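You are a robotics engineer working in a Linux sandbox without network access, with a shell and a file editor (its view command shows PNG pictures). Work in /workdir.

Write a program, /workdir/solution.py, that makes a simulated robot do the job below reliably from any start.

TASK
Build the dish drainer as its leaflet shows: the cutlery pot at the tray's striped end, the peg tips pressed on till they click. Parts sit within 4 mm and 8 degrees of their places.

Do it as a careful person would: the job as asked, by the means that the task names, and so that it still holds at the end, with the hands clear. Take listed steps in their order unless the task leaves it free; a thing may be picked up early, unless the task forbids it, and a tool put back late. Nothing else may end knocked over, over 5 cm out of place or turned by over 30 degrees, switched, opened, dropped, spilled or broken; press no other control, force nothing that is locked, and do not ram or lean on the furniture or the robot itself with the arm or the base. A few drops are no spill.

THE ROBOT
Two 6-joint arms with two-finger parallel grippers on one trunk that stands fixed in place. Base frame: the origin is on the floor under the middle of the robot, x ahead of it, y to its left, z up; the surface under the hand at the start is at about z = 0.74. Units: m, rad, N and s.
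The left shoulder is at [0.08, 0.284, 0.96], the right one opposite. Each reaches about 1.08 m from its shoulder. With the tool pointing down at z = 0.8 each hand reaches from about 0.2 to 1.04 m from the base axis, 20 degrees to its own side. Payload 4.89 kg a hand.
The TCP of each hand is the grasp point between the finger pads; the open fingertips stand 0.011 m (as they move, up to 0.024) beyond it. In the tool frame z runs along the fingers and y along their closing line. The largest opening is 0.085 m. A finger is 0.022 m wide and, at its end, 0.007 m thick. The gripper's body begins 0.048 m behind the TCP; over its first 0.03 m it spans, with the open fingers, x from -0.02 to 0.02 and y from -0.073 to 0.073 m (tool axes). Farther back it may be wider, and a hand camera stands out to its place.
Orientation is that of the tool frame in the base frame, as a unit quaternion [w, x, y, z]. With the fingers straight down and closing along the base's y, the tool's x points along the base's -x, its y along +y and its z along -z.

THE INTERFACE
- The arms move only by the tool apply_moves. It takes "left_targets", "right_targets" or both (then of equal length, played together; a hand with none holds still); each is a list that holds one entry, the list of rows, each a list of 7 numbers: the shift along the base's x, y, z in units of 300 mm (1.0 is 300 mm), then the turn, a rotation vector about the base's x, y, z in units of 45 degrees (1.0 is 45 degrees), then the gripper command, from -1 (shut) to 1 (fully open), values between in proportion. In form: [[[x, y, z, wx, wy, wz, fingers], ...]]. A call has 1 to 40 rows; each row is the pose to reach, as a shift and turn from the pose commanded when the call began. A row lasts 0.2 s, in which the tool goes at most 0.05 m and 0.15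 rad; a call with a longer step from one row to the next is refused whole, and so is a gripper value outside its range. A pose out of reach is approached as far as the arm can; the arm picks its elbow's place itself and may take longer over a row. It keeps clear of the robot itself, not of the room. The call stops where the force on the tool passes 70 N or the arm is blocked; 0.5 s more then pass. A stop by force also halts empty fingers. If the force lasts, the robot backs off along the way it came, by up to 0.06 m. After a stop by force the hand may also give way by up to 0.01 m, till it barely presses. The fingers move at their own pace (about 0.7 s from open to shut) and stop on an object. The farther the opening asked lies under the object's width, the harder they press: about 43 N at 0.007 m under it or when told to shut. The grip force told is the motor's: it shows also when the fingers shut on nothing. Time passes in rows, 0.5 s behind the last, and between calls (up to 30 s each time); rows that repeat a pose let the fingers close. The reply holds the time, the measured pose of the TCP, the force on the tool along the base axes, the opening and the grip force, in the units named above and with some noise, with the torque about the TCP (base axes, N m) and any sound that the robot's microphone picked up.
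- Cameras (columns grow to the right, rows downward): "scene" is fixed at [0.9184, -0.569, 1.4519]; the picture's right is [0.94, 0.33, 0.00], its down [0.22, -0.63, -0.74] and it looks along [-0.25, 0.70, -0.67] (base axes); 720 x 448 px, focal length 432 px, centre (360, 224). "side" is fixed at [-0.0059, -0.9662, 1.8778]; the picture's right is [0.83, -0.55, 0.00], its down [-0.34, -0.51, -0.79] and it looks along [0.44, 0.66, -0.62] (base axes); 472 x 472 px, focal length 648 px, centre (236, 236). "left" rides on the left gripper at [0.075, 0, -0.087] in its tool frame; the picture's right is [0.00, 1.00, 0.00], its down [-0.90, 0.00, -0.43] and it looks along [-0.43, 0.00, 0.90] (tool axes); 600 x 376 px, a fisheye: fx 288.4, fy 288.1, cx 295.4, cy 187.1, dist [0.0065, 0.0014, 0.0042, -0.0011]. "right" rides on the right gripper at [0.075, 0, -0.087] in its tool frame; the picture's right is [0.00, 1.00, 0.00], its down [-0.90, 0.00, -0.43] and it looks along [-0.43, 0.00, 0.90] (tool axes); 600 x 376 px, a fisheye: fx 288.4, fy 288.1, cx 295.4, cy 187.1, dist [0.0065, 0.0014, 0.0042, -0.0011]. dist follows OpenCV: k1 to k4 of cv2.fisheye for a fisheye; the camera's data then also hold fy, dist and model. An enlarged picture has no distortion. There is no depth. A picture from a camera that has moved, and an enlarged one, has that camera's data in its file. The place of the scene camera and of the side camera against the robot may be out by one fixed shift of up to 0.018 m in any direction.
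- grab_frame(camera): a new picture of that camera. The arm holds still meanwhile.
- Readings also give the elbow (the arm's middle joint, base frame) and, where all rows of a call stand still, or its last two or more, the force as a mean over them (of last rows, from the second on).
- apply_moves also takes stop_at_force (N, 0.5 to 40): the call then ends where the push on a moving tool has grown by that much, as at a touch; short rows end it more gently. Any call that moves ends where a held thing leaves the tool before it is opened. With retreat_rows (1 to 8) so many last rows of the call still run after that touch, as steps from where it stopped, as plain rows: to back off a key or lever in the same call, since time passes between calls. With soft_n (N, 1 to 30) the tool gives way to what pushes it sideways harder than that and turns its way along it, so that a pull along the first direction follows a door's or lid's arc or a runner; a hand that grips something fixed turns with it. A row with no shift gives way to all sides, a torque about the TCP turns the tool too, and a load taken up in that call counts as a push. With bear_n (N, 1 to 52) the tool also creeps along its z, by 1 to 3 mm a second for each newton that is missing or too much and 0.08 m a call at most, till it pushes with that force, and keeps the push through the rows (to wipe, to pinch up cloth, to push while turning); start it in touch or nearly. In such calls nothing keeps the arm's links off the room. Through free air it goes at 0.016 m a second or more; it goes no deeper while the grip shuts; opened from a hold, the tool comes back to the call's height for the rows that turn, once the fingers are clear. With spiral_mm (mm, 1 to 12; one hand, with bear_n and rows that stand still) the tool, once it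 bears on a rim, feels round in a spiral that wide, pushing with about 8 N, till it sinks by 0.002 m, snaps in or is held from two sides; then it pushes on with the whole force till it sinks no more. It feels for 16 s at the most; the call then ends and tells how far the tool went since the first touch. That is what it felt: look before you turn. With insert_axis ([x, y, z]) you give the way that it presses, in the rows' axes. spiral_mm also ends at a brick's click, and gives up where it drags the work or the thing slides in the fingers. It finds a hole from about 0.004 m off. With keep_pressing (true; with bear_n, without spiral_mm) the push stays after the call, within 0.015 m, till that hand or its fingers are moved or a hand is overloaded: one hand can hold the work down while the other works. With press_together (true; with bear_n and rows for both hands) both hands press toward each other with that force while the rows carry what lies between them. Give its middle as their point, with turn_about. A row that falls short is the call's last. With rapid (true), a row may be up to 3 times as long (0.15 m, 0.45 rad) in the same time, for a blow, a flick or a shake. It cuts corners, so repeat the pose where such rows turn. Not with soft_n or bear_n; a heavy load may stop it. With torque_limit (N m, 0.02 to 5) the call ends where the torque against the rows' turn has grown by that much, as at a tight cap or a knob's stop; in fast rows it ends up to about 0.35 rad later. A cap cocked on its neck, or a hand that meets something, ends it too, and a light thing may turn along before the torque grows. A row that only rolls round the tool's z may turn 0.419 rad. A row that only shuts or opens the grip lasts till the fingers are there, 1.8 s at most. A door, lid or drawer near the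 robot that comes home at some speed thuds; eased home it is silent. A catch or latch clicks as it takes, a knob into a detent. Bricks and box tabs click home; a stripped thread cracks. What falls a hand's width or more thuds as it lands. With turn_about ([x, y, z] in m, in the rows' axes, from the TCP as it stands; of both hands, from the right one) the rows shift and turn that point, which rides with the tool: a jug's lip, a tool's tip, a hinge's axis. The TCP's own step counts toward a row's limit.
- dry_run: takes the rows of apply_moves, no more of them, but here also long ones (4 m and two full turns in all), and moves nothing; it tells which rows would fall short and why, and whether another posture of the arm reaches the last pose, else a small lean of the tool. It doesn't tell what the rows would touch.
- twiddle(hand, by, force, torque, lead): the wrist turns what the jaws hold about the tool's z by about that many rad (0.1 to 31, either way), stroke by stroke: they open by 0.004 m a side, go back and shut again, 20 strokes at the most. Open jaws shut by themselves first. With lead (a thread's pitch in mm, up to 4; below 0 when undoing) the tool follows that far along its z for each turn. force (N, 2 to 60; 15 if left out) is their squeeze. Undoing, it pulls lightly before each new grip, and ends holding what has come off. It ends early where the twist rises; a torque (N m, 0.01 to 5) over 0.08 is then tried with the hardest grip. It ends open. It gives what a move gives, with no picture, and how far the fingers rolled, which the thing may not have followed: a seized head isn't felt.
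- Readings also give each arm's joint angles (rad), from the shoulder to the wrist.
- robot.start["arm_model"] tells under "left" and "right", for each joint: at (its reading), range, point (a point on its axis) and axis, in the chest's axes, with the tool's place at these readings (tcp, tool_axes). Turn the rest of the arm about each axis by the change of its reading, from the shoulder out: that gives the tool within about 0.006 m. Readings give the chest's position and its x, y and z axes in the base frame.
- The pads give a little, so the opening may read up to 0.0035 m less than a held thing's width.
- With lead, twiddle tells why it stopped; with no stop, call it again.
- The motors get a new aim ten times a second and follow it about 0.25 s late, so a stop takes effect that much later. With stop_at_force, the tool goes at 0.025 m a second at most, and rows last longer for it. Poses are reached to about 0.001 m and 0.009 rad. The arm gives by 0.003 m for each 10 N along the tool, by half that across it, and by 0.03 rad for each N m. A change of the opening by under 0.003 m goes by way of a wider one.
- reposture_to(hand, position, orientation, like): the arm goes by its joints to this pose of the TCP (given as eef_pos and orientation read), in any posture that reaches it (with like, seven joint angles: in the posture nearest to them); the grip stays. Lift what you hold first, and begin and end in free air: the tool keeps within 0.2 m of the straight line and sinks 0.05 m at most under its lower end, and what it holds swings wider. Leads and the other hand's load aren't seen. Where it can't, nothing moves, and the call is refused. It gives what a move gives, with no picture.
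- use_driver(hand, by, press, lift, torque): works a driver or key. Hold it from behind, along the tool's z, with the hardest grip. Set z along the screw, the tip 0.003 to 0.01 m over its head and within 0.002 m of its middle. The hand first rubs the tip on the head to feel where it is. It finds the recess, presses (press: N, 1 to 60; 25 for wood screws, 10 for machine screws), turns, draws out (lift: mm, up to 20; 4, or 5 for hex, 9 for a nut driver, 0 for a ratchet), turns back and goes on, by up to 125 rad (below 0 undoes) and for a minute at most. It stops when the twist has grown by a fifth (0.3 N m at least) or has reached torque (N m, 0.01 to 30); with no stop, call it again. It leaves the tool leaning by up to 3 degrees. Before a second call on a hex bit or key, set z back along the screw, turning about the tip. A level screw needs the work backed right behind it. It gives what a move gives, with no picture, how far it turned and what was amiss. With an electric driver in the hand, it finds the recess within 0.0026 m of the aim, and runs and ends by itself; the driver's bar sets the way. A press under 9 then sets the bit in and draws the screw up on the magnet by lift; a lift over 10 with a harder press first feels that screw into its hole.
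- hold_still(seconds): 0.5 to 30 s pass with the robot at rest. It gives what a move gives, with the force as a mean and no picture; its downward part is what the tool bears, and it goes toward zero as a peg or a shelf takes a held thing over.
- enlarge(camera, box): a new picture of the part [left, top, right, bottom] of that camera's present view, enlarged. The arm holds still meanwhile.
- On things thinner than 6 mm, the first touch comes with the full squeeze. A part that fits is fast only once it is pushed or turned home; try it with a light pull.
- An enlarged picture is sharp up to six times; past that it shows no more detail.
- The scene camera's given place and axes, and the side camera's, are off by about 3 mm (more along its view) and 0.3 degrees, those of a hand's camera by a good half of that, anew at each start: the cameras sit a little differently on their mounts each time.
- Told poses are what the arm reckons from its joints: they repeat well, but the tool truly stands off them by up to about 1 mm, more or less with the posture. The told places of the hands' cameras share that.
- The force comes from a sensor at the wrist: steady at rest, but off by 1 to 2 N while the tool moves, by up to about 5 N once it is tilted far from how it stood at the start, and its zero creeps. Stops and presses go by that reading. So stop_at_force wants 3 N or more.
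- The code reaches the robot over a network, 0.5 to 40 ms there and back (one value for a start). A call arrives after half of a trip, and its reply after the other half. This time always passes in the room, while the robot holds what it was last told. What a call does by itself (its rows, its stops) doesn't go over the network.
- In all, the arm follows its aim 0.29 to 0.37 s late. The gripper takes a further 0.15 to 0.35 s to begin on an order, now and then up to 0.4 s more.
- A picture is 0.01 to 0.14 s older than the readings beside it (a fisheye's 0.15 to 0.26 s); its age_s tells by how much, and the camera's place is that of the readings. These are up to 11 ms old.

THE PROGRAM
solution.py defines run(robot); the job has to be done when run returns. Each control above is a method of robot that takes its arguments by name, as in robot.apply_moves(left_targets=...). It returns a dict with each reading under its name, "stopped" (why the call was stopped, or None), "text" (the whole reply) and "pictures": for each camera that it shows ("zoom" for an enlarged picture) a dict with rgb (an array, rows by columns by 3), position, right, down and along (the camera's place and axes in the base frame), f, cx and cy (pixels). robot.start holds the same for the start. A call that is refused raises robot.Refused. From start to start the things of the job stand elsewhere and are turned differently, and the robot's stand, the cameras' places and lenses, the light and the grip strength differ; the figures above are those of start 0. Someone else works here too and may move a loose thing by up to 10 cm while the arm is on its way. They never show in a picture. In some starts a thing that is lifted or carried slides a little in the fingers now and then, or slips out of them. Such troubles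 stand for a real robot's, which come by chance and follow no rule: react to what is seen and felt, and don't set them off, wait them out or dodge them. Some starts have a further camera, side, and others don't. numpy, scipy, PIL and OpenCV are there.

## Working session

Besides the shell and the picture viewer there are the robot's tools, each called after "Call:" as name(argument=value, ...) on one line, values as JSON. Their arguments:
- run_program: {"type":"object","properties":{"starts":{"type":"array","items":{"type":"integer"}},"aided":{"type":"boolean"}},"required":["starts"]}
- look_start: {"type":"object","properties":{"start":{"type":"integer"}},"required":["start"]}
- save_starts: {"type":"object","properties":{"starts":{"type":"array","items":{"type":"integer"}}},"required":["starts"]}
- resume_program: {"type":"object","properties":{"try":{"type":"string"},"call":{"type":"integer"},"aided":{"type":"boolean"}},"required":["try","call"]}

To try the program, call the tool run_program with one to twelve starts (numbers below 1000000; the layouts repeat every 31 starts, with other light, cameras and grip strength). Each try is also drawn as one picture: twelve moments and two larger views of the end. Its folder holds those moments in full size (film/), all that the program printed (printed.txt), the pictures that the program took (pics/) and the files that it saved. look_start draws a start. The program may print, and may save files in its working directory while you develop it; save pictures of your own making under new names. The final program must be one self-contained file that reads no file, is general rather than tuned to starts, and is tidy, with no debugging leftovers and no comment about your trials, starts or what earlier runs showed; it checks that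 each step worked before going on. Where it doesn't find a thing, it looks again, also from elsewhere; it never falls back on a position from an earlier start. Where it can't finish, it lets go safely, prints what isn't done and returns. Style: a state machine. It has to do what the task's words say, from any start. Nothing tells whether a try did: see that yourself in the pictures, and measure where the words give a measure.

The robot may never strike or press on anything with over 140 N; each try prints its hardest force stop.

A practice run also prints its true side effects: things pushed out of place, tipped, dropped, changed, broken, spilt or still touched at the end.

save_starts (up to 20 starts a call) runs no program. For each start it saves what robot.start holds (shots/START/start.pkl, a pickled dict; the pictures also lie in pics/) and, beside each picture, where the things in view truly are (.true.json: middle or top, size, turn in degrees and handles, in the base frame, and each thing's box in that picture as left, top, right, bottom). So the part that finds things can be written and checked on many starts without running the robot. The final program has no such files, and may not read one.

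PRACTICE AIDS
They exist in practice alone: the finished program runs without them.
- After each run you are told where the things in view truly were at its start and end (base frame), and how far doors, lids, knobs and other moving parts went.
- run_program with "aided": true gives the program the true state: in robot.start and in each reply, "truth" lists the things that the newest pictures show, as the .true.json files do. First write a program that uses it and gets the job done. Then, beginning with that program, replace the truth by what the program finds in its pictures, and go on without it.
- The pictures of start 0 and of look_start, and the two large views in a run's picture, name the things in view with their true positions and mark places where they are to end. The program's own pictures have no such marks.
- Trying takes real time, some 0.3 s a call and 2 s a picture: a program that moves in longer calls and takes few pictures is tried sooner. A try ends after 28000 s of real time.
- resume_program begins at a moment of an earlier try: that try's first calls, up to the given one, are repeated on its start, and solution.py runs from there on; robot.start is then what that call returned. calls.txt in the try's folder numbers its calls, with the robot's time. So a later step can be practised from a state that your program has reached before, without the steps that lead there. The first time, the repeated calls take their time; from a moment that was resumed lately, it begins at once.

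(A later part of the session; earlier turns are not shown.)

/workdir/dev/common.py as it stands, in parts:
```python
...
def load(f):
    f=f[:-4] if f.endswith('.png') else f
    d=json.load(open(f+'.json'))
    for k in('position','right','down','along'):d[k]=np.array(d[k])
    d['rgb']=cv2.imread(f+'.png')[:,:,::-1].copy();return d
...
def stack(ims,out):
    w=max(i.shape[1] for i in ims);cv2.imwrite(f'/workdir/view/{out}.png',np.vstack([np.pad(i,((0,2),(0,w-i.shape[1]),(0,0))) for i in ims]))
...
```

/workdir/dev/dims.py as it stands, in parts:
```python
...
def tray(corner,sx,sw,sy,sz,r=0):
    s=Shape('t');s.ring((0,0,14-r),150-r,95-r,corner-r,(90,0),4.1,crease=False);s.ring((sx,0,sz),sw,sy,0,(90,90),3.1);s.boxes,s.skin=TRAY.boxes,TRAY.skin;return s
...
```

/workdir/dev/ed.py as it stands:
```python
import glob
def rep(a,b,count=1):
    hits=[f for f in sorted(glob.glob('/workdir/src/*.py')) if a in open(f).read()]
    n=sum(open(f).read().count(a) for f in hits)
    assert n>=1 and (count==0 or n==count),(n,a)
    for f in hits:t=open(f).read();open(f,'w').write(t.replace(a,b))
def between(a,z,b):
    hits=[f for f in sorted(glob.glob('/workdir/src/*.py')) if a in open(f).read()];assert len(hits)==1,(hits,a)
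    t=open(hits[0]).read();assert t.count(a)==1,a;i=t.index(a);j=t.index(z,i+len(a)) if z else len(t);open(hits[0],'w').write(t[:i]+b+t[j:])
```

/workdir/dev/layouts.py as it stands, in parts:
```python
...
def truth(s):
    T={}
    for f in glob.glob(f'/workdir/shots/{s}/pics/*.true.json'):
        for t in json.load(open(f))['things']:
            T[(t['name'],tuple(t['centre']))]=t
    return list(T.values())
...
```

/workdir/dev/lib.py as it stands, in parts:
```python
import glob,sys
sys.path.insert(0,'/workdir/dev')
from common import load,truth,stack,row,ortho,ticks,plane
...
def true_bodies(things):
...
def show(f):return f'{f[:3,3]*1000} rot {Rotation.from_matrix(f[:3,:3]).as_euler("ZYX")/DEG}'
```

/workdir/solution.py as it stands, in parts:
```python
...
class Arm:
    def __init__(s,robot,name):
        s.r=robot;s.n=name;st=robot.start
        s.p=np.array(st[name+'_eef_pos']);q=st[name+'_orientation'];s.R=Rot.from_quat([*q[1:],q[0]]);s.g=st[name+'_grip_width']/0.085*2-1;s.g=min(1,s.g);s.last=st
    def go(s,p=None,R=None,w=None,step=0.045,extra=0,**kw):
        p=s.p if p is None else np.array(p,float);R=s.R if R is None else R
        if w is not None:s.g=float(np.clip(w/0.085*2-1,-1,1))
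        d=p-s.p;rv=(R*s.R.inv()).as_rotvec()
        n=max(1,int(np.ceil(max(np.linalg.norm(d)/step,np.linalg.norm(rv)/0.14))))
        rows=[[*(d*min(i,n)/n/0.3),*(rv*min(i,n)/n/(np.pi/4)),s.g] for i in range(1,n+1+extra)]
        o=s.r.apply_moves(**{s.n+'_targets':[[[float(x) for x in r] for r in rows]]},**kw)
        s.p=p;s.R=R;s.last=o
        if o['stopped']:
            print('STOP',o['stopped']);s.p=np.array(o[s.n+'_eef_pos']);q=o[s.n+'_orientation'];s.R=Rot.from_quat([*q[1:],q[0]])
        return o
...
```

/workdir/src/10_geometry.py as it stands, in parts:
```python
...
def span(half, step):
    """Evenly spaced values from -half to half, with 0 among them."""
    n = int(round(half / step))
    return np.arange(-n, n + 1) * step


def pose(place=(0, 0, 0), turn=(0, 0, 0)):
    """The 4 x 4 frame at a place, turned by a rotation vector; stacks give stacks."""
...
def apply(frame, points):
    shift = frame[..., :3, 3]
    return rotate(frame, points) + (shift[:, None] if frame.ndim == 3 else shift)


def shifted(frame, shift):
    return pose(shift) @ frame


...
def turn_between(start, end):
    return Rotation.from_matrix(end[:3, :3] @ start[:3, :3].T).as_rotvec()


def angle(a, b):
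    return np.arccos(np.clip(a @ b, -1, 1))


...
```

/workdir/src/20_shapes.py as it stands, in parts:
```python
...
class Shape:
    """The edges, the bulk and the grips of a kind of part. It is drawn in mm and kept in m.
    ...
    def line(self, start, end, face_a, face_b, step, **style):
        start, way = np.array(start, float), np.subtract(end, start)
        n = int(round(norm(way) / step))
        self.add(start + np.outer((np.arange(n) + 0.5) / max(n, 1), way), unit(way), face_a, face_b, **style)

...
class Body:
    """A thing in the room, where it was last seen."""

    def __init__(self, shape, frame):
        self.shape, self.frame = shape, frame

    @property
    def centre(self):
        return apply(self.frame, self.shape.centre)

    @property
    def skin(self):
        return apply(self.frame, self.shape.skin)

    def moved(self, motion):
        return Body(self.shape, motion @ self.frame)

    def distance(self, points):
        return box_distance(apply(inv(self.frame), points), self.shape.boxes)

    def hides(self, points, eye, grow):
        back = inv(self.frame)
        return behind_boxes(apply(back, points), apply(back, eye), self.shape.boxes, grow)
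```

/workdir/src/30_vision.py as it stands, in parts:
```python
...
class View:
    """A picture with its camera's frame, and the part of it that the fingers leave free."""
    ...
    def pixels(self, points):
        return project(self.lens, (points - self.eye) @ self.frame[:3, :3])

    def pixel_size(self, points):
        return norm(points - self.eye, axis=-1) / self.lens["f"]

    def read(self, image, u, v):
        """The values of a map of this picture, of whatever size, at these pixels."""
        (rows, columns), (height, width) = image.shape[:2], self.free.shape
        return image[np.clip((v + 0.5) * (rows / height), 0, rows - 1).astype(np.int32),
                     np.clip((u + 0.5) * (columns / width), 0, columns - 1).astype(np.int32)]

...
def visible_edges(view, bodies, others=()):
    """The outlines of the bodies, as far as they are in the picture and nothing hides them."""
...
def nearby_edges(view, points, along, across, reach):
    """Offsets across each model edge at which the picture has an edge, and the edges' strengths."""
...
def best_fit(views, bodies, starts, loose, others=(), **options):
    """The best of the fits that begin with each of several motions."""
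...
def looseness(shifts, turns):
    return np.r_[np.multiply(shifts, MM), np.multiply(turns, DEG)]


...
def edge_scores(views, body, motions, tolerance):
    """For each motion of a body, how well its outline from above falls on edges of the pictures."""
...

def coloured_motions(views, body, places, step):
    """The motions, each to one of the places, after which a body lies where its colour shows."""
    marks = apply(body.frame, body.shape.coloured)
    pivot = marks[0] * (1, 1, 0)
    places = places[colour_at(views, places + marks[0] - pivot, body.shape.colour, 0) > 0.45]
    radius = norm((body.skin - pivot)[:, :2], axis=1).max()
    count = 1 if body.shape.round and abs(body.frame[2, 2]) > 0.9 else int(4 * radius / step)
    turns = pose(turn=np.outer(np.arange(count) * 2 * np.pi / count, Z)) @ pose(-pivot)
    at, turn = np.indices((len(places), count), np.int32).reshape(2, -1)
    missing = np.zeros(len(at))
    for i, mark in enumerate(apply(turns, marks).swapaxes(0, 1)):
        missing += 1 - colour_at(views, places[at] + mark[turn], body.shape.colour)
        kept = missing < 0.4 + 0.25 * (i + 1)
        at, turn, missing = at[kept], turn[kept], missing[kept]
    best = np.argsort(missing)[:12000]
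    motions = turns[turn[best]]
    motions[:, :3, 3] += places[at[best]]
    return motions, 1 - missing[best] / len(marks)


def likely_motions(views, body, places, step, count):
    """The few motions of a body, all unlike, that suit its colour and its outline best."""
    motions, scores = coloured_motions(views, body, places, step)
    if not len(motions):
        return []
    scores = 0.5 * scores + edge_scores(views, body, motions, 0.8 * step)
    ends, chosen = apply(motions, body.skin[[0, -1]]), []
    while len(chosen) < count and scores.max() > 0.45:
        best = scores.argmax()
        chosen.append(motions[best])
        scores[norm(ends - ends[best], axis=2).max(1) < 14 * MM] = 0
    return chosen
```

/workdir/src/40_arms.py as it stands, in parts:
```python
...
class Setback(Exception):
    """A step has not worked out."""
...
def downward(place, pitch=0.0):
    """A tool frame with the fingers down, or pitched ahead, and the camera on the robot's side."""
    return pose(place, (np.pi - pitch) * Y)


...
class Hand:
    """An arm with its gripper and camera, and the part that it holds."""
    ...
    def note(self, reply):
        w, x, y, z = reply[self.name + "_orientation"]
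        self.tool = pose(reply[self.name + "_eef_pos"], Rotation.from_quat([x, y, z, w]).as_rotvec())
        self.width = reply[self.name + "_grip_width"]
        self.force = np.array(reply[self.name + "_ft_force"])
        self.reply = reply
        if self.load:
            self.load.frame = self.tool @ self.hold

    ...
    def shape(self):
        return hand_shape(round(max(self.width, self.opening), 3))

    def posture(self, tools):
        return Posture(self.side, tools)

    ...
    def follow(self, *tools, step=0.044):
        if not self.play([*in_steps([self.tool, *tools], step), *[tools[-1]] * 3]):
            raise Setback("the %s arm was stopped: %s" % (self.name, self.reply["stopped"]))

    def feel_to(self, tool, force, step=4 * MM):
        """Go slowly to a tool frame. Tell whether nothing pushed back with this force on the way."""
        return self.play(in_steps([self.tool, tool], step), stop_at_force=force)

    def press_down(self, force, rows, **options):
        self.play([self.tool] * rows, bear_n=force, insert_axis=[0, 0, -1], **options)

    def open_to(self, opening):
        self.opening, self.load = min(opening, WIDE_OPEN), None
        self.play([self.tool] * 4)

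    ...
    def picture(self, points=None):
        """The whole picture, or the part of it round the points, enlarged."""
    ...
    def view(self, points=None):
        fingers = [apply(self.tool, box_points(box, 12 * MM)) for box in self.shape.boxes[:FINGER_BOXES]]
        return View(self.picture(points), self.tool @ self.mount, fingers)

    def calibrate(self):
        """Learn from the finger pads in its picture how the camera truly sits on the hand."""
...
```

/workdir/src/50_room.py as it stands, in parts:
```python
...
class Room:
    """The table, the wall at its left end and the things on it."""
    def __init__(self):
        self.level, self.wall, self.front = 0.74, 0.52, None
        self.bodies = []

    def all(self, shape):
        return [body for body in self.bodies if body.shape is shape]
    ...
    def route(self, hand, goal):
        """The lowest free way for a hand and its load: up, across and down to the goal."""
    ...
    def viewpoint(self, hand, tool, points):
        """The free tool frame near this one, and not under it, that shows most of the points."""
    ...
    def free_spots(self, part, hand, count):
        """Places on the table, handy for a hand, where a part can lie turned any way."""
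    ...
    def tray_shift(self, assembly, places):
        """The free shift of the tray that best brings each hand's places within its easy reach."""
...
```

```bash
cd /workdir && cat > src/60_finding.py <<'EOF'
# ------------------------------------------------------------------------------ finding things

RECOGNISED = 0.6


def grid(middle, half_x, half_y, step):
    return middle + np.stack(np.meshgrid(span(half_x, step), span(half_y, step), 0), -1).reshape(-1, 3)


def table_edge(views, middle, along, across):
    """Where across a long straight edge of the table runs, or None."""
    edge = Shape("table edge")
    edge.line(-250 * along, 250 * along, Z, Z, 5)
    edge.box((-1, 1), (-1, 1), (-3, -1))
    places = middle + np.outer(span(0.22, 2 * MM), across)
    scores = edge_scores(views, Body(edge, np.eye(4)), pose(places), 2 * MM)
    return places[scores.argmax()] @ across if scores.max() > 0.3 else None


def find_surroundings(room, views):
    """Find the wall, the table's front edge and the leaflets. Tell whether the first two showed."""
    wall = table_edge(views, np.array([0.76, 0.7, room.level]), X, Y)
    front = table_edge(views, np.array([0.36, 0.1, room.level]), Y, X)
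    if wall is None or front is None:
        return False
    room.wall, room.front = wall, front
    board, places = Body(LEAFLET, np.eye(4)), grid(np.array([front + 0.62, -0.15, room.level]), 0.1, 0.6, 0.012)
    frames = np.vstack([pose(places, turn * Z) for turn in span(12 * DEG, 3 * DEG)])
    scores = edge_scores([view for view in views if view.eye[0] > 0.45], board, frames, 9 * MM)
    while scores.max() > 0.35:
        frame = frames[scores.argmax()]
        room.bodies.append(board.moved(frame))
        scores[abs(frames[:, 1, 3] - frame[1, 3]) < LEAFLET.size[1]] = 0
    return True


def find(room, views, body, places, lying):
    """Look for a lost body, with all that rides on it, at these places. Tell whether it is found."""
    group, best = room.group(body), Fit(None, RECOGNISED, 0)
    for rest in body.shape.rests if lying else body.shape.rests[:1]:
        lay = rest @ inv(body.frame)
        for motion in likely_motions(views, body.moved(lay), places, 4 * MM, 10, room.bodies):
            found = best_fit(views, group, [motion @ lay], ON_TABLE, room.bodies, reaches=(6 * MM, 3 * MM, 2 * MM))
            if found.share > best.share and found.seen > 20 and not room.taken(body.moved(found.motion)):
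                best = found
    if best.seen:
        room.move(body, best.motion)
        room.regain(body)
    return bool(best.seen)


def track(room, views, bodies, loose, axes=None):
    """Fit bodies that are about where they were. Return the fit, or None if they do not show."""
    axes = pose(bodies[0].centre) if axes is None else axes
    found = fit(views, bodies, loose, room.bodies, axes, reaches=(5 * MM, 3 * MM, 1.5 * MM, 1 * MM))
    if found.share < 0.75:
        nudges = [sign * size * loose * way for way in np.eye(6) if loose @ way > 2.9 * MM
                  for size in (0.4, 1) for sign in (-1, 1)]
        starts = [found.motion @ axes @ pose(nudge[:3], nudge[3:]) @ inv(axes) for nudge in nudges]
        other = best_fit(views, bodies, starts, loose, room.bodies, axes=axes)
        found = other if other.share > found.share + 0.08 else found
    return found if found.share > 0.45 and found.seen > 15 else None
EOF
cat > src/70_job.py <<'EOF'
# ------------------------------------------------------------------------------------- the job

IN_SEAT = looseness((2, 2, 1), (0.5, 0.5, 1))
IN_HAND = looseness((4, 0.5, 4), (0.5, 4, 0.5))
PARKING = np.array([0.42, 0.28, 1.36])


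class Seat:
    """Where a part belongs, and from how high above that it is guided.

    A mate names the seat of a support, a point of that support, and the part's point that meets it.
    """

    def __init__(self, shape, entry, *mates):
        self.shape, self.entry, self.part = shape, entry * MM, None
        self.supports = [seat for seat, _, _ in mates]
        self.theirs, self.own = (np.array([mate[i] for mate in mates]) * MM for i in (1, 2))

    @property
    def points(self):
        return np.array([apply(seat.part.frame if seat.part else seat.frame, point)
                         for seat, point in zip(self.supports, self.theirs)])

    @property
    def frame(self):
        points = self.points
        theirs, own = points[-1] - points[0], self.own[-1] - self.own[0]
        turn = np.arctan2(theirs[1], theirs[0]) - np.arctan2(own[1], own[0])
        return pose(points.mean(0), turn * Z) @ pose(-self.own.mean(0))


def leaflet_steps(tray):
    """The seats of all parts, in the leaflet's order."""
    base, sides = Seat(TRAY, 0), (-1, 1)
    base.part = tray
    bearers = [Seat(BEARER, 10, *((base, (BEARER_AT * end, 75 * side, TRAY_FLOOR), (75 * side, 0, 0)) for side in sides))
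               for end in sides]
    rails = [Seat(RAIL, 16, *((bearer, (RAIL_AT * side, 0, 28), (BEARER_AT * end, 0, 16))
                              for end, bearer in zip(sides, bearers))) for side in sides]
    long_pegs, short_pegs = ([Seat(peg, HOLE_DEPTH, (rail, (x, 0, RAIL_HEIGHT), (0, 0, HOLE_DEPTH)))
                              for x in holes for rail in rails]
                             for peg, holes in ((LONG_PEG, [LONG_HOLE]), (SHORT_PEG, SHORT_HOLES)))
    proud = 125 - HOLE_DEPTH
    pot = Seat(POT, proud, *((peg, (0, 0, 125), (POT_HOLE, RAIL_AT * side, proud)) for side, peg in zip(sides, long_pegs)))
    tips = [Seat(TIP, TIP_DEPTH, (peg, (0, 0, 125), (0, 0, TIP_DEPTH))) for peg in long_pegs]
    divider = Seat(DIVIDER, 85 - POT_FLOOR, *((pot, (25 * side, 0, 85), (25 * side, 0, 85 - POT_FLOOR)) for side in sides))
    return [*bearers, *rails, *long_pegs, pot, *tips, divider, *short_pegs]


class Job:
    """The state machine: each state is a method that returns the next state, or None at the end."""

    def __init__(self, robot):
        self.robot, self.room = robot, Room()
        self.left, self.right = Hand(robot, "left", 1), Hand(robot, "right", -1)
        self.tray, block = Body(TRAY, np.eye(4)), Body(BLOCK, np.eye(4))
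        self.room.lost = [self.tray, block, *(Body(shape, socket, block) for shape, socket in SOCKETS),
                          *(Body(shape, np.eye(4)) for shape in (POT, RAIL, RAIL, BEARER, BEARER, TIP, TIP))]
        self.seats = leaflet_steps(self.tray)
        self.hand = self.seat = self.part = self.plan = None
        self.relaying = False
        self.setbacks = 0

    def run(self):
        state = self.get_ready
        while state:
            try:
                state = state()
            except (Setback, self.robot.Refused) as trouble:
                print("Setback in %s: %s." % (state.__name__, trouble))
                self.setbacks += 1
                state = self.recover if self.setbacks < 4 else self.finish

    # ---- helpers

    def use(self, hand):
        """Make this the working hand, with the other one parked."""
        if self.hand and self.hand is not hand:
            self.park()
        self.hand = hand

    def park(self):
        self.travel(downward(PARKING * (1, self.hand.side, 1)))

    def travel(self, goal):
        self.hand.follow(*self.room.route(self.hand, goal))

    def hands_for(self, shape):
        return (self.left, self.right) if shape in (TRAY, BEARER, RAIL) else (self.right, self.left)

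    def locate(self, bodies, points):
        """Look at bodies, closely round the points, and bring their frames up to date."""
        room, views = self.room, [self.hand.view(), self.hand.view(points)]
        base = bodies[0].base or bodies[0]
        found = track(room, views, room.group(base), ON_TABLE)
        if not found:
            room.lose(base)
            raise Setback("the %s is not where it was" % base.shape.name)
        room.move(base, found.motion)
        for body in bodies:
            if body is not base:
                found = track(room, views, [body], IN_SEAT, body.frame)
                if not found:
                    room.lose(body)
                    raise Setback("the %s is not where it was" % body.shape.name)
                room.move(body, found.motion)

    def locate_load(self):
        hand, part = self.hand, self.part
        found = track(self.room, [hand.view(part.skin)], [part], IN_HAND, hand.tool @ pose(0.015 * Z))
        if not found:
            raise Setback("the %s does not show in the hand" % part.shape.name)
        self.room.move(part, found.motion)
        hand.hold = inv(hand.tool) @ part.frame

    def take_hold(self):
        hand, grip = self.hand, self.plan.grip
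        hand.follow(self.plan.pick @ pose(-0.03 * Z))
        if not hand.feel_to(self.plan.pick, 8):
            raise Setback("the fingers met something at the %s" % self.part.shape.name)
        hand.open_to(0)
        if abs(hand.width - grip.width + 1 * MM) > (0.5 * grip.width + 2 * MM if self.relaying else 4 * MM):
            raise Setback("the fingers did not get the %s" % self.part.shape.name)

    def let_go(self):
        self.hand.open_to(self.plan.grip.opening)
        self.hand.follow(self.hand.tool @ pose(-STANDOFF * Z), step=0.02)

    # ---- states

    def get_ready(self):
        for self.hand in (self.left, self.right):
            self.park()
            self.hand.calibrate()
        self.hand = None
        return self.survey

    def survey(self):
        room, views = self.room, []
        for hand in (self.right, self.left):
            self.use(hand)
            hand.opening = WIDE_OPEN
            for x, pitch in ((0.35, 0), (0.58, 0), (0.8, 15 * DEG)):
                self.travel(downward((x, 0.26 * hand.side, room.level + 0.34), pitch))
                views.append(hand.view())
        if room.front is None and not find_surroundings(room, views):
            raise Setback("the table's edges do not show")
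        places = grid(np.array([room.front + 0.42, room.wall - 0.62, room.level]), 0.42, 0.62, 4 * MM)
        for body in [body for body in room.lost if not body.base]:
            find(room, views, body, places, False)
        if room.lost:
            raise Setback("the %s does not show" % room.lost[0].shape.name)
        return self.choose

    def choose(self):
        room, empty = self.room, [seat for seat in self.seats if not seat.part]
        if not empty:
            return self.finish
        self.seat = seat = empty[0]
        self.relaying = False
        if seat.shape in (BEARER, LONG_PEG):
            places = {hand: np.array([seat.frame[:3, 3] for seat in empty if self.hands_for(seat.shape)[0] is hand])
                      for hand in (self.left, self.right)}
            shift = room.tray_shift(room.group(self.tray), {hand: at for hand, at in places.items() if len(at)})
            if shift is not None:
                self.part, self.plan = self.tray, room.plan(self.hands_for(TRAY), self.tray, [shifted(self.tray.frame, shift)],
                                                            riders=room.group(self.tray))
                if self.plan:
                    return self.approach
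        loose = [part for part in room.all(seat.shape) if part.base is not self.tray]
        loose.sort(key=lambda part: norm(part.centre - (0.3, 0, 0.74)))
        for self.part in loose:
            self.plan = room.plan(self.hands_for(seat.shape), self.part, [seat.frame], lift=seat.entry + 0.03)
            if self.plan:
                return self.approach
        self.relaying = True
        for self.part in loose:
            hands = self.hands_for(seat.shape)
            goals = [pose(spot, turn * Z) for spot in room.free_spots(self.part, hands[0], 1) for turn in span(np.pi, 30 * DEG)]
            self.plan = room.plan(hands, self.part, goals, rough=True)
            if self.plan:
                return self.approach
        raise Setback("no hand can get at a %s" % seat.shape.name)

    def approach(self):
        plan, part = self.plan, self.part
        self.use(plan.hand)
        self.hand.opening = plan.grip.opening
        self.travel(plan.pick @ pose(-STANDOFF * Z))
        before = part.frame
        self.locate([part], part.skin)
        self.plan = plan._replace(pick=part.frame @ inv(before) @ plan.pick)
        if norm((self.plan.pick - plan.pick)[:3, 3]) > 8 * MM:
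            return self.choose
        return self.draw_tray if part is self.tray else self.grasp

    def draw_tray(self):
        self.take_hold()
        shift = (self.plan.goal - self.tray.frame)[:3, 3] * (1, 1, 0)
        start = self.hand.tool
        self.hand.feel_to(shifted(start, shift), 15, step=0.02)
        self.room.move(self.tray, pose((self.hand.tool - start)[:3, 3] * (1, 1, 0)))
        self.let_go()
        self.locate([self.tray], self.tray.skin)
        return self.choose

    def grasp(self):
        hand, part = self.hand, self.part
        self.take_hold()
        part.frame, part.base = part.frame @ self.plan.symmetry, None
        hand.load, hand.hold = part, inv(hand.tool) @ part.frame
        hand.follow(shifted(hand.tool, 0.03 * Z), step=8 * MM)
        return self.set_aside if self.relaying else self.carry

    def set_aside(self):
        hand = self.hand
        self.travel(shifted(self.plan.goal, 0.03 * Z) @ inv(hand.hold))
        hand.feel_to(shifted(self.plan.goal, -5 * MM * Z) @ inv(hand.hold), 4, step=2 * MM)
        self.let_go()
        self.locate([self.part], self.part.skin)
        return self.choose

    def carry(self):
        hand, seat = self.hand, self.seat
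        marks = np.vstack([seat.points + way * 8 * MM for way in (X, Y, -X, -Y)])
        self.travel(self.room.viewpoint(hand, shifted(seat.frame, (seat.entry + 0.02) * Z) @ inv(hand.hold), marks))
        self.locate_load()
        self.locate(list(dict.fromkeys(support.part for support in seat.supports)),
                    np.vstack([seat.points + way * 0.04 for way in (X, Y, -X, -Y, -Z)]))
        return self.insert

    def insert(self):
        hand, seat = self.hand, self.seat
        home = seat.frame @ inv(hand.hold)
        hand.follow(shifted(home, (seat.entry + 0.02) * Z), shifted(home, (seat.entry + 5 * MM) * Z), step=0.02)
        hand.feel_to(shifted(home, -1 * MM * Z), 6, step=2 * MM if seat.entry < 0.03 else 4 * MM)
        hand.press_down(40 if seat.shape is TIP else 12, 8)
        high = (hand.tool - home)[2, 3]
        if high > 3 * MM:
            hand.press_down(40 if seat.shape is TIP else 15, 8, spiral_mm=4)
        return self.release

    def release(self):
        self.let_go()
        self.seat.part, self.part.base = self.part, self.tray
        self.locate([self.part], self.part.skin)
        return self.choose

    def recover(self):
        if self.plan:
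            self.let_go()
        return self.survey

    def finish(self):
        self.park()
        return None


def run(robot):
    Job(robot).run()
EOF
cat > src/90_debug.py <<'EOF'
# ======================================================================== DEBUG (dev builds only)
import pickle, time, traceback, builtins
np.set_printoptions(precision=1, suppress=True, linewidth=200)
_LOG = open("log.txt", "w"); _N = [0]; _J = []; _OUT = []
def log(*a): builtins.print(*a, file=_LOG, flush=True)
def print(*a): log("PRINT", *a); _OUT.append(" ".join(map(str, a))[:110])
def _show(f): return "%s r%s" % (f[:3, 3] * 1000, Rotation.from_matrix(f[:3, :3]).as_euler("ZYX") / DEG)
def _overlay(view, bodies, others):
    im = view.lens["rgb"][:, :, ::-1].copy()
    p, a, c = visible_edges(view, bodies, others)
    if len(p):
        o, s = nearby_edges(view, p, a, c, 1 * MM); ok = ((abs(o) < 0.25 * MM + view.pixel_size(p)[:, None]) & (s > 0.4)).any(1)
        for u, v, k in zip(*view.pixels(p), ok): cv2.circle(im, (int(u * 16), int(v * 16)), 12, (255, 0, 0) if k else (0, 0, 255), -1, cv2.LINE_AA, 4)
    return im
def _pack(bs): return [(b.shape.name, b.frame.copy()) for b in bs]
_vi = View.__init__
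def _view_init(self, picture, frame, covers=()):
    _vi(self, picture, frame, covers); _N[0] += 1; self.n = _N[0]
    pickle.dump(({k: (cv2.imencode(".png", v)[1] if k == "rgb" else v) for k, v in picture.items()}, frame, [np.float32(c) for c in covers]), open("v%03d.pkl" % self.n, "wb"))
View.__init__ = _view_init
_track = track; _T = []
def track(room, views, bodies, loose, *a, **k):
    r = _track(room, views, bodies, loose, *a, **k); b = bodies[0]
    _T.append(([v.n for v in views], _pack(bodies), _pack([o for o in room.bodies if o not in bodies]), loose, a, r and tuple(r), _J[0].robot.truth))
    pickle.dump(_T, open("tracks.pkl", "wb"))
    log("   track#%d v%d %s(%d)" % (len(_T) - 1, views[-1].n, b.shape.name, len(bodies)), r and "share %.2f n%d d%s t%s -> %s" % (r.share, r.seen, (b.moved(r.motion).centre - b.centre) * 1000, turn_between(np.eye(4), r.motion) / DEG, _show(r.motion @ b.frame)))
    return r
_find = find
def find(room, views, body, *a, **k):
    t = time.time(); r = _find(room, views, body, *a, **k); log("   find v%d" % views[-1].n, body.shape.name, r, _show(body.frame), "%.1fs" % (time.time() - t)); return r
class _Robot:
    def __init__(s, r): s.r = r; s.start = r.start; s.Refused = r.Refused; s.n = 0; s.truth = None
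    def __getattr__(s, name):
        def call(**k):
            o = getattr(s.r, name)(**k); s.n += 1
            if name != "apply_moves": s.truth = o.get("truth")
            if name == "apply_moves":
                h = "left" if "left_targets" in k else "right"
                extra = [l for l in o["text"].split("\n") if not l.startswith(("left_", "right_", "chest", "time", "left joints", "right joints"))]
                log("     c%d t%.0f %s n%d" % (s.n, o["time"], h[0], len(k[h + "_targets"][0])), " ".join("%s=%s" % (a[:6], b) for a, b in k.items() if "targets" not in a and "axis" not in a), np.array(o[h + "_eef_pos"]) * 1000, "F", np.array(o[h + "_ft_force"]), "w%.1f g%.0f" % (o[h + "_grip_width"] * 1000, o[h + "_gripper_force"]), *[e[:200] for e in extra])
            return o
        return call
def _wrap(name):
    f = getattr(Job, name)
    def g(self):
        log(name.upper(), self.part.shape.name if self.part and name != "choose" else ""); t = time.time()
        r = f(self)
        if name == "choose" and self.plan:
            p = self.plan; log("   plan %s %s cost %.1f grip %s tilt %.0f relay %s %.1fs goal %s" % (self.part.shape.name, p.hand.name, p.cost, p.grip.centre * 1000, angle(p.pick[:3, 2], -Z) / DEG, self.relaying, time.time() - t, _show(p.goal)))
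        if name == "survey": log("   room", self.room.level, self.room.wall, self.room.front, *[_show(b.frame) for b in self.room.all(LEAFLET)])
        if name in ("insert", "release", "check"): log("   OFF", _show(inv(self.seat.frame) @ self.part.frame))
        return r
    g.__name__ = name; setattr(Job, name, g)
_names = list(Job.__dict__)
for _n in _names[_names.index("get_ready"):]:
    if not _n.startswith("_"): _wrap(_n)
def run(robot):
    t = time.time(); j = Job(_Robot(robot)); _J.append(j)
    try: j.run()
    except Exception: log(traceback.format_exc()); _OUT.append(traceback.format_exc()[-500:])
    builtins.print("\n".join(_OUT[-6:])); builtins.print("seated", sum(bool(s.part) for s in j.seats), "calls", j.robot.n, "%.0fs" % (time.time() - t))
EOF
cat > build.sh <<'EOF'
#!/bin/bash
# build.sh [final]
cd /workdir
python - "$1" <<'PY'
import glob,sys
fs=sorted(glob.glob('src/[0-8]*.py' if sys.argv[1]=='final' else 'src/*.py'))
open('solution.py','w').write('\n\n\n'.join(open(f).read().strip('\n') for f in fs)+'\n')
PY
python -c "import solution" && rm -rf __pycache__ && wc -l solution.py
EOF
chmod +x build.sh; cat > /tmp/e.py <<'EOF'
import sys;sys.path.insert(0,'/workdir/dev')
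from ed import *
rep('''    """A thing in the room, where it was last seen."""

    def __init__(self, shape, frame):
        self.shape, self.frame = shape, frame
''','''    """A thing in the room, where it was last seen, and the body on which it rides, if any."""

    def __init__(self, shape, frame, base=None):
        self.shape, self.frame, self.base = shape, frame, base
''')
rep('''        self.bodies = []

''','''        self.bodies, self.lost = [], []

    def group(self, body):
        return [body] + [rider for rider in self.bodies + self.lost if rider.base is body]

    def move(self, body, motion):
        for member in self.group(body):
            member.frame = motion @ member.frame

    def lose(self, body):
        body.base = None
        for member in self.group(body):
            self.bodies.remove(member)
            self.lost.append(member)

    def regain(self, body):
        for member in self.group(body):
            self.lost.remove(member)
            self.bodies.append(member)

    def taken(self, body):
        """Whether a body would reach into one of the known ones."""
        return any(other.distance(body.skin).min() < -3 * MM or body.distance(other.skin).min() < -3 * MM
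                   for other in self.bodies if other.shape is not LEAFLET)

''')
rep("def coloured_motions(views, body, places, step):","def coloured_motions(views, body, places, step, others):")
rep('''body.shape.colour, 0) > 0.45]
''','''body.shape.colour, 0) > 0.45]
    for other in others:
        places = places[other.distance(places + marks[0] - pivot) > 0]
''')
rep("def likely_motions(views, body, places, step, count):","def likely_motions(views, body, places, step, count, others):")
rep("coloured_motions(views, body, places, step)\n","coloured_motions(views, body, places, step, others)\n")
EOF
python /tmp/e.py; ./build.sh
cat > dev/sim.py <<'EOF'
# offline planning check on true layouts (no robot, no pictures)
import sys,time;sys.path.insert(0,'/workdir/dev')
from lib import *
W=pickle.load(open('dev/walls.pkl','rb'))
class Fake:
    Refused=KeyError
    def __init__(s,st):s.start=st
    def grab_frame(s,camera):return s.start
def sim(s,perturb=None):
    st=pickle.load(open(f'shots/{s}/start.pkl','rb'));j=Job(Fake(st));R=j.room;B=true_bodies(truth(s));R.lost=[]
    blk=[b for b in B if b.shape is BLOCK][0]
    for b in B:
        if b.shape is TRAY:j.tray.frame=b.frame;b=j.tray
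        if b.shape in(SHORT_PEG,LONG_PEG,DIVIDER):b.base=blk
        R.bodies.append(b)
    tip=R.all(TIP)[0];R.bodies.append(Body(TIP,shifted(tip.frame,(-0.05,-0.05,0))))
    R.wall,R.front,L=W[s]
    if s in(1,13):R.front={1:0.22,13:0.3}[s]
    if s in(1,6,20,23,28):L=pose((R.front+0.62,0.1,0.74))
    if s==8:R.front=0.33
    R.bodies.append(Body(LEAFLET,L));o=[];t0=time.time()
    if perturb:perturb(R)
    def go(h,g):
        w=R.route(h,g);P=h.posture(np.array(w))
        if (P.stretch>0.812).any() or (abs(P.roll)>3.0).any():o.append('!reach')
        h.tool=g
        if h.load:h.load.frame=g@h.hold
    for h in(j.left,j.right):h.tool=downward(PARKING*(1,h.side,1))
    try:
      for it in range(30):
        if j.choose()!=j.approach:break
        p=j.plan;h=p.hand;part=j.part;tilt=angle(p.pick[:3,2],-Z)/DEG
        if part is j.tray:o.append('tray%s'%((p.goal-part.frame)[:2,3]*100).round())
        elif tilt>1 or j.relaying or p.cost>1.4:o.append('%s%s:%s%.0f°c%.0f'%('RELAY ' if j.relaying else '',part.shape.name[:4],h.name[0],tilt,p.cost))
        h.opening=h.width=p.grip.opening;go(h,p.pick@pose(-STANDOFF*Z));part.frame=part.frame@p.symmetry;hold=inv(p.pick)@part.frame
        if part is not j.tray:
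            part.base=None;h.load,h.hold=part,hold;h.opening=0;h.width=p.grip.width;h.tool=shifted(p.pick,0.03*Z);go(h,shifted(p.goal,((0 if j.relaying else j.seat.entry)+0.025)*Z)@inv(hold));h.load=None
            if not j.relaying:j.seat.part=part;part.base=j.tray
        R.move(part,p.goal@inv(part.frame));h.tool=p.goal@inv(hold)@pose(-STANDOFF*Z)
    except Setback as e:o.append('FAIL %s (%s)'%(e,j.part.shape.name))
    print(s,sum(bool(x.part) for x in j.seats),*o,'%.0fs'%(time.time()-t0),flush=True)
if __name__=='__main__':
    for s in eval(sys.argv[1]):sim(s)
EOF
export OMP_NUM_THREADS=1 OPENBLAS_NUM_THREADS=1; (timeout 550 python dev/sim.py "range(0,31,2)" > /tmp/o0 2>&1 & timeout 550 python dev/sim.py "range(1,31,2)" > /tmp/o1 2>&1; wait); sort -n /tmp/o0 /tmp/o1
```

```text
1408 solution.py
0 3 tray[-22.  -2.] bear:l30°c6 rail:r30°c11 RELAY rail:l0°c0 RELAY rail:l0°c0 RELAY rail:l0°c0 RELAY rail:l0°c0 RELAY rail:l0°c0 RELAY rail:l0°c0 RELAY rail:l0°c0 RELAY rail:l0°c0 RELAY rail:l0°c0 RELAY rail:l0°c0 RELAY rail:l0°c0 RELAY rail:l0°c0 RELAY rail:l0°c0 RELAY rail:l0°c0 RELAY rail:l0°c0 RELAY rail:l0°c0 RELAY rail:l0°c0 RELAY rail:l0°c0 RELAY rail:l0°c0 RELAY rail:l0°c0 RELAY rail:l0°c0 RELAY rail:l0°c0 RELAY rail:l0°c0 RELAY rail:l0°c0 RELAY rail:l0°c0 RELAY rail:l0°c0 5s
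1 16 bear:l30°c6 6s
2 16 tray[-8. -1.] tray[-10.   0.] bear:l30°c7 8s
3 16 tray[-20.  -8.] bear:l20°c5 divi:r30°c5 6s
4 16 tray[-10.  -1.] bear:l30°c7 7s
5 16 tray[-18.   3.] bear:l30°c6 divi:r30°c5 6s
6 16 bear:l0°c2 bear:l30°c7 7s
7 16 tray[-20.  -6.] bear:l30°c5 RELAY rail:l25°c9 divi:r30°c5 6s
8 16 tray[-10.  -1.] bear:l20°c5 pot:r10°c7 6s
9 16 tray[-20.  -3.] RELAY bear:l18°c7 RELAY rail:l0°c0 rail:l10°c5 RELAY rail:l27°c11 long:r10°c2 divi:r10°c6 6s
10 16 tray[-28.  -1.] bear:l30°c7 bear:l10°c3 divi:r30°c5 7s
11 16 tray[-20.  -3.] bear:l38°c8 6s
12 16 tray[-16.  -8.] bear:l20°c5 6s
13 16 tray[-2. -3.] bear:l10°c2 bear:l10°c3 6s
14 16 tray[-14.  -5.] bear:l20°c5 divi:r30°c5 6s
15 16 tray[-2.  0.] bear:l20°c5 tray[-18.   0.] 9s
16 16 tray[-14.  -3.] 6s
17 16 tray[-16.   1.] bear:l10°c3 bear:l30°c7 tip:r10°c4 divi:r30°c5 shor:r10°c2 shor:r10°c2 8s
18 16 tray[-18.   0.] bear:l10°c2 rail:r38°c12 divi:r10°c2 6s
19 16 tray[-22.  -7.] bear:l20°c5 RELAY rail:l15°c6 divi:r10°c2 6s
20 16 tray[-6. -2.] bear:l30°c7 bear:l10°c2 8s
21 16 tray[-6. -1.] tray[-12.   0.] pot:r10°c2 8s
22 16 tray[-20.  -1.] bear:l20°c5 7s
23 16 tray[-8. -3.] bear:l10°c2 bear:l30°c7 7s
24 16 tray[-6. -7.] bear:l30°c7 7s
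25 16 tray[-20. -11.] bear:l30°c8 long:r10°c2 long:r10°c2 pot:r10°c2 divi:r20°c8 5s
26 16 tray[-24.   0.] bear:l38°c8 pot:r10°c2 6s
27 16 tray[-16.  -1.] bear:l20°c5 rail:r10°c7 rail:r45°c14 pot:r20°c4 divi:r30°c5 6s
28 16 tray[-4. -5.] bear:l30°c6 rail:r0°c3 7s
29 16 tray[-4. -2.] bear:l10°c2 8s
30 16 tray[-4. -4.] bear:l20°c5 tray[-14.   0.] 9s
```

Call:
run_program(starts=[16], aided=true)

```text
start 16: the program ran to its end; ended at 710 s after 348 calls; force stops 0; side effects: none; picture: runs/007_start16/film.png
truly, at the start (base frame, m): enamel drainer tray middle [0.68, 0.13, 0.747], turned -161.0 degrees; notched bearer middle [0.782, 0.509, 0.754], turned -82.0 degrees; drilled rail middle [0.687, 0.361, 0.753], turned -1.0 degrees; notched bearer middle [0.587, 0.536, 0.754], turned 136.0 degrees; drilled rail middle [0.674, 0.305, 0.753], turned -2.0 degrees; short peg middle [0.652, -0.058, 0.784], turned -90.0 degrees; short peg middle [0.652, -0.106, 0.784], turned -90.0 degrees; short peg middle [0.702, -0.058, 0.784], turned -90.0 degrees; short peg middle [0.702, -0.106, 0.784], turned -90.0 degrees; short peg middle [0.752, -0.058, 0.784], turned -90.0 degrees; short peg middle [0.752, -0.106, 0.784], turned -90.0 degrees; long peg middle [0.802, -0.058, 0.806], turned -90.0 degrees; long peg middle [0.802, -0.106, 0.806], turned -90.0 degrees; cutlery pot middle [0.731, -0.226, 0.782], turned 113.0 degrees; pot divider middle [0.857, -0.082, 0.793], turned -90.0 degrees; peg tip middle [0.509, -0.052, 0.749], turned -158.0 degrees
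truly, at the end (base frame, m): enamel drainer tray middle [0.541, 0.099, 0.747], turned -161.0 degrees; notched bearer middle [0.443, 0.065, 0.758], turned -161.0 degrees; drilled rail middle [0.559, 0.053, 0.769], turned -161.0 degrees; notched bearer middle [0.641, 0.134, 0.758], turned 19.0 degrees; drilled rail middle [0.526, 0.147, 0.769], turned -161.0 degrees; short peg middle [0.529, 0.133, 0.791], turned -68.0 degrees; short peg middle [0.577, 0.059, 0.822], turned -48.0 degrees; short peg middle [0.586, 0.167, 0.822], turned -45.0 degrees; short peg middle [0.702, -0.106, 0.784], turned -90.0 degrees; short peg middle [0.752, -0.058, 0.784], turned -90.0 degrees; short peg middle [0.752, -0.106, 0.784], turned -90.0 degrees; long peg middle [0.483, 0.132, 0.828], turned 50.0 degrees; long peg middle [0.516, 0.037, 0.828], turned 10.0 degrees; cutlery pot middle [0.47, 0.075, 0.824], turned -161.0 degrees; pot divider middle [0.455, 0.069, 0.837], turned -161.0 degrees; peg tip middle [0.483, 0.132, 0.889], turned -101.0 degrees
Setback in release: the tray is not where it was.
Setback in carry: the tray is not where it was.
Setback in grasp: the fingers did not get the short peg.
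Setback in grasp: the fingers did not get the short peg.
seated 12 calls 348 625s
```

View /workdir/runs/007_start16/film.png

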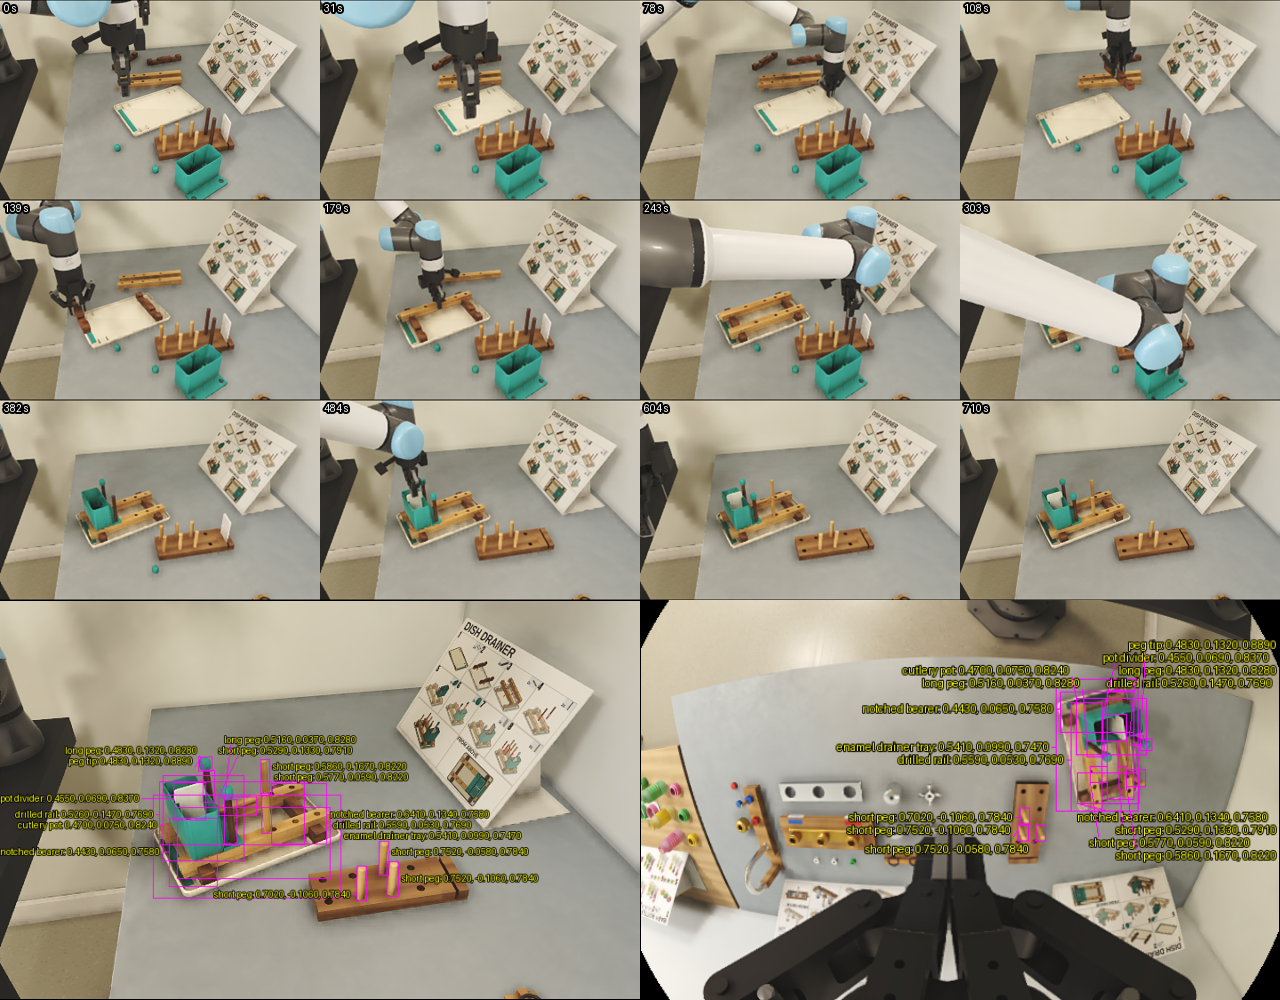

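```bash
cd /workdir && awk '/^[A-Z]/{s=$1} s=="INSERT"||(s=="RELEASE"&&/OFF/)' runs/007_start16/log.txt | cut -c1-330 | head -70
```

```text
INSERT bearer
     c54 t113 l n10  [639.1 133.5 793.8] F [ 0.   0.4 -0.8] w22.1 g37
     c55 t115 l n8 stop_a=6 [640.  133.4 779.6] F [-0.3  0.1  2.2] w22.1 g38
     c56 t117 l n8 bear_n=12 [640.2 133.2 779.6] F [-0.4  0.4 12.5] w22.1 g38
   OFF [0.6 0.9 0.8] r[-0.3 -0.2  0. ]
   OFF [0.5 0.8 0.9] r[-0.3 -0.1  0.1]
INSERT bearer
     c73 t143 l n9  [441.4  63.5 793.4] F [ 0.5 -0.2 -0.6] w22.1 g38
     c74 t146 l n8 stop_a=6 [441.2  63.7 779.3] F [-0.1  1.8  4.4] w22.1 g38
     c75 t148 l n8 bear_n=12 [441.2  63.5 779.2] F [-0.2  1.7 13. ] w22.1 g38
   OFF [ 0.5 -0.1  0.6] r[-0.1 -0.3  0.1]
   OFF [ 0.4 -0.2  0.8] r[-0.  -0.2 -0. ]
INSERT rail
     c92 t176 l n11  [523.8 146.  807.7] F [ 0.  -0.4 -1.2] w25.9 g38
     c93 t179 l n12 stop_a=6 [524.6 145.8 787.3] F [-0.8  0.4  3.2] w25.9 g38
     c94 t182 l n8 bear_n=12 [524.6 145.7 787.2] F [-0.1  0.6  9.5] w25.9 g38
   OFF [-0.6  0.6  1. ] r[0.3 0.  0. ]
   OFF [-0.4  0.5  0.7] r[ 0.2  0.  -0.1]
INSERT rail
     c112 t214 l n12  [557.1  51.5 807.8] F [ 0.3  0.  -1.8] w25.9 g38
     c113 t217 l n11 stop_a=6 [556.2  50.5 786.9] F [ 1.1 -0.1  0.7] w25.9 g38
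     c114 t219 l n8 bear_n=12 [556.5  50.4 786.8] F [-1.2  1.6  9.6] w25.9 g38
   OFF [ 0.3  0.6 -0.4] r[-0.2 -0.2  0.1]
   OFF [0.2 0.6 0.1] r[-0.1 -0.2  0. ]
INSERT long peg
     c133 t254 r n5  [481.4 130.3 916.8] F [ 0.1  0.1 -0.2] w12.2 g38
     c134 t258 r n13 stop_a=6 [481.4 130.5 895.5] F [0.2 0.1 1. ] w12.2 g38 stopped in row 13 (right hand): the force on the tool changed by as much as was asked; the commanded pose now lies on the row's line, as far along as the tool got
     c135 t260 r n8 bear_n=12 [481.6 131.3 895.1] F [-0.1 -0.1 11.8] w12.2 g38
   OFF [1.1 1.6 1.7] r[-0.1 -0.2  0.2]
   OFF [1.2 1.4 1.6] r[-0.1 -0.4  0.3]
INSERT long peg
     c151 t284 r n6  [513.8  35.8 916.9] F [-0.1 -0.2 -1. ] w12.2 g38
     c152 t288 r n13 stop_a=6 [514.2  36.5 895.7] F [-0.1  0.1  0.6] w12.2 g38 stopped in row 13 (right hand): the force on the tool changed by as much as was asked; the commanded pose now lies on the row's line, as far along as the tool got
     c153 t290 r n8 bear_n=12 [514.6  36.6 895.4] F [-0.6  0.3 12.6] w12.2 g38
   OFF [1.9 0.5 1.6] r[ 0.2 -0.5  0. ]
   OFF [1.9 0.5 1.5] r[ 0.3 -0.5  0.2]
INSERT pot
     c170 t316 r n7  [454.3  68.4 978.5] F [-0.1  0.  -1.9] w57.9 g38
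     c171 t322 r n22 stop_a=6 [454.4  68.5 893. ] F [ 0.1 -0.2 -1.3] w57.9 g38
     c172 t324 r n7 stop_a=6 [453.6  68.9 865.2] F [ 0.1 -0.1 -0.8] w57.9 g37
     c173 t326 r n8 bear_n=12 [454.3  69.3 863.5] F [-1.4 -2.2 11. ] w57.9 g37
   OFF [-0.3 -0.4 -3.2] r[-0.5  0.1  0.1]
   OFF [-0.2  0.4 -2.9] r[-0.4  0.   0.1]
INSERT tip
     c189 t351 r n5  [481.7 131.6 922.9] F [-0.3 -0.1 -0.2] w19.8 g37
     c190 t354 r n11 stop_a=6 [482.3 131.7 905.1] F [ 0.6 -1.   4. ] w19.8 g38 heard: snap
     c191 t356 r n8 bear_n=40 [483.9 132.9 889.7] F [ 0.2  0.7 27. ] w19.5 g37
   OFF [  2.2   1.7 -14. ] r[-0.2 -0.7  0.6]
INSERT tip
     c224 t424 r n5  [515.   36.2 920.4] F [ 0.   0.2 -0.4] w19.5 g38
     c225 t427 r n10 stop_a=6 [515.   36.6 902.6] F [0.2 0.2 5.1] w19.5 g38 heard: snap
     c226 t429 r n8 bear_n=40 [517.1  37.6 890.5] F [ 0.5  0.1 30.5] w19.5 g38
   OFF [  2.4   1.6 -11. ] r[-0.3 -0.8  0.1]
   OFF [  7.9   0.6 -10. ] r[-0.4 -0.7  0. ]
INSERT divider
     c244 t459 r n5  [453.9  68.1 979.4] F [-0.1  0.6  0.2] w3.8 g34
     c245 t464 r n22 stop_a=6 [453.8  68.6 899.9] F [0.2 0.1 0.7] w3.8 g34 stopped in row 22 (right hand): the force on the tool changed by as much as was asked; the commanded pose now lies on the row's line, as far along as the tool got
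     c246 t467 r n8 bear_n=12 [454.6  69.1 899.6] F [-1.  -0.5 11.5] w3.8 g34
     c247 t484 r n8 bear_n=15 spiral=4 [454.9  69.5 899.6] F [-1.7 -0.4  7. ] w3.8 g34 the right tool went since the first touch: [0.0003, 0.0004, 0.0]
   OFF [-0.7 -0.8  3.4] r[ 0.1 -0.2  0. ]
   OFF [ 1.2 -0.9  3.3] r[-0.3  0.1 -0.1]
INSERT short peg
     c263 t507 r n5  [555.2 156.5 871.9] F [ 0.2  0.5 -0.1] w12.2 g38
     c264 t509 r n13 stop_a=6 [554.9 156.7 867.5] F [ 0.2 -0.4  0.5] w12.2 g38 stopped in row 6 (right hand): the force on the tool changed by as much as was asked; the commanded pose now lies on the row's line, as far along as the tool got
     c265 t511 r n8 bear_n=12 [555.  156.8 867.2] F [-1.1  0.1 11.8] w12.2 g38
     c266 t528 r n8 bear_n=15 spiral=4 [554.7 156.6 865.7] F [0.4 0.5 7.6] w11.5 g38 the right tool went since the first touch: [-0.0005, -0.0003, -0.0017]
   OFF [ 0.4  0.5 17. ] r[-0.5 -0.2  0.1]
   OFF [-0.5 -0.7 16.7] r[-0.2 -1.2 -0.5]
INSERT short peg
     c282 t552 r n5  [574.8  57.8 873.6] F [ 0.5 -0.1 -0.5] w12.2 g38
```

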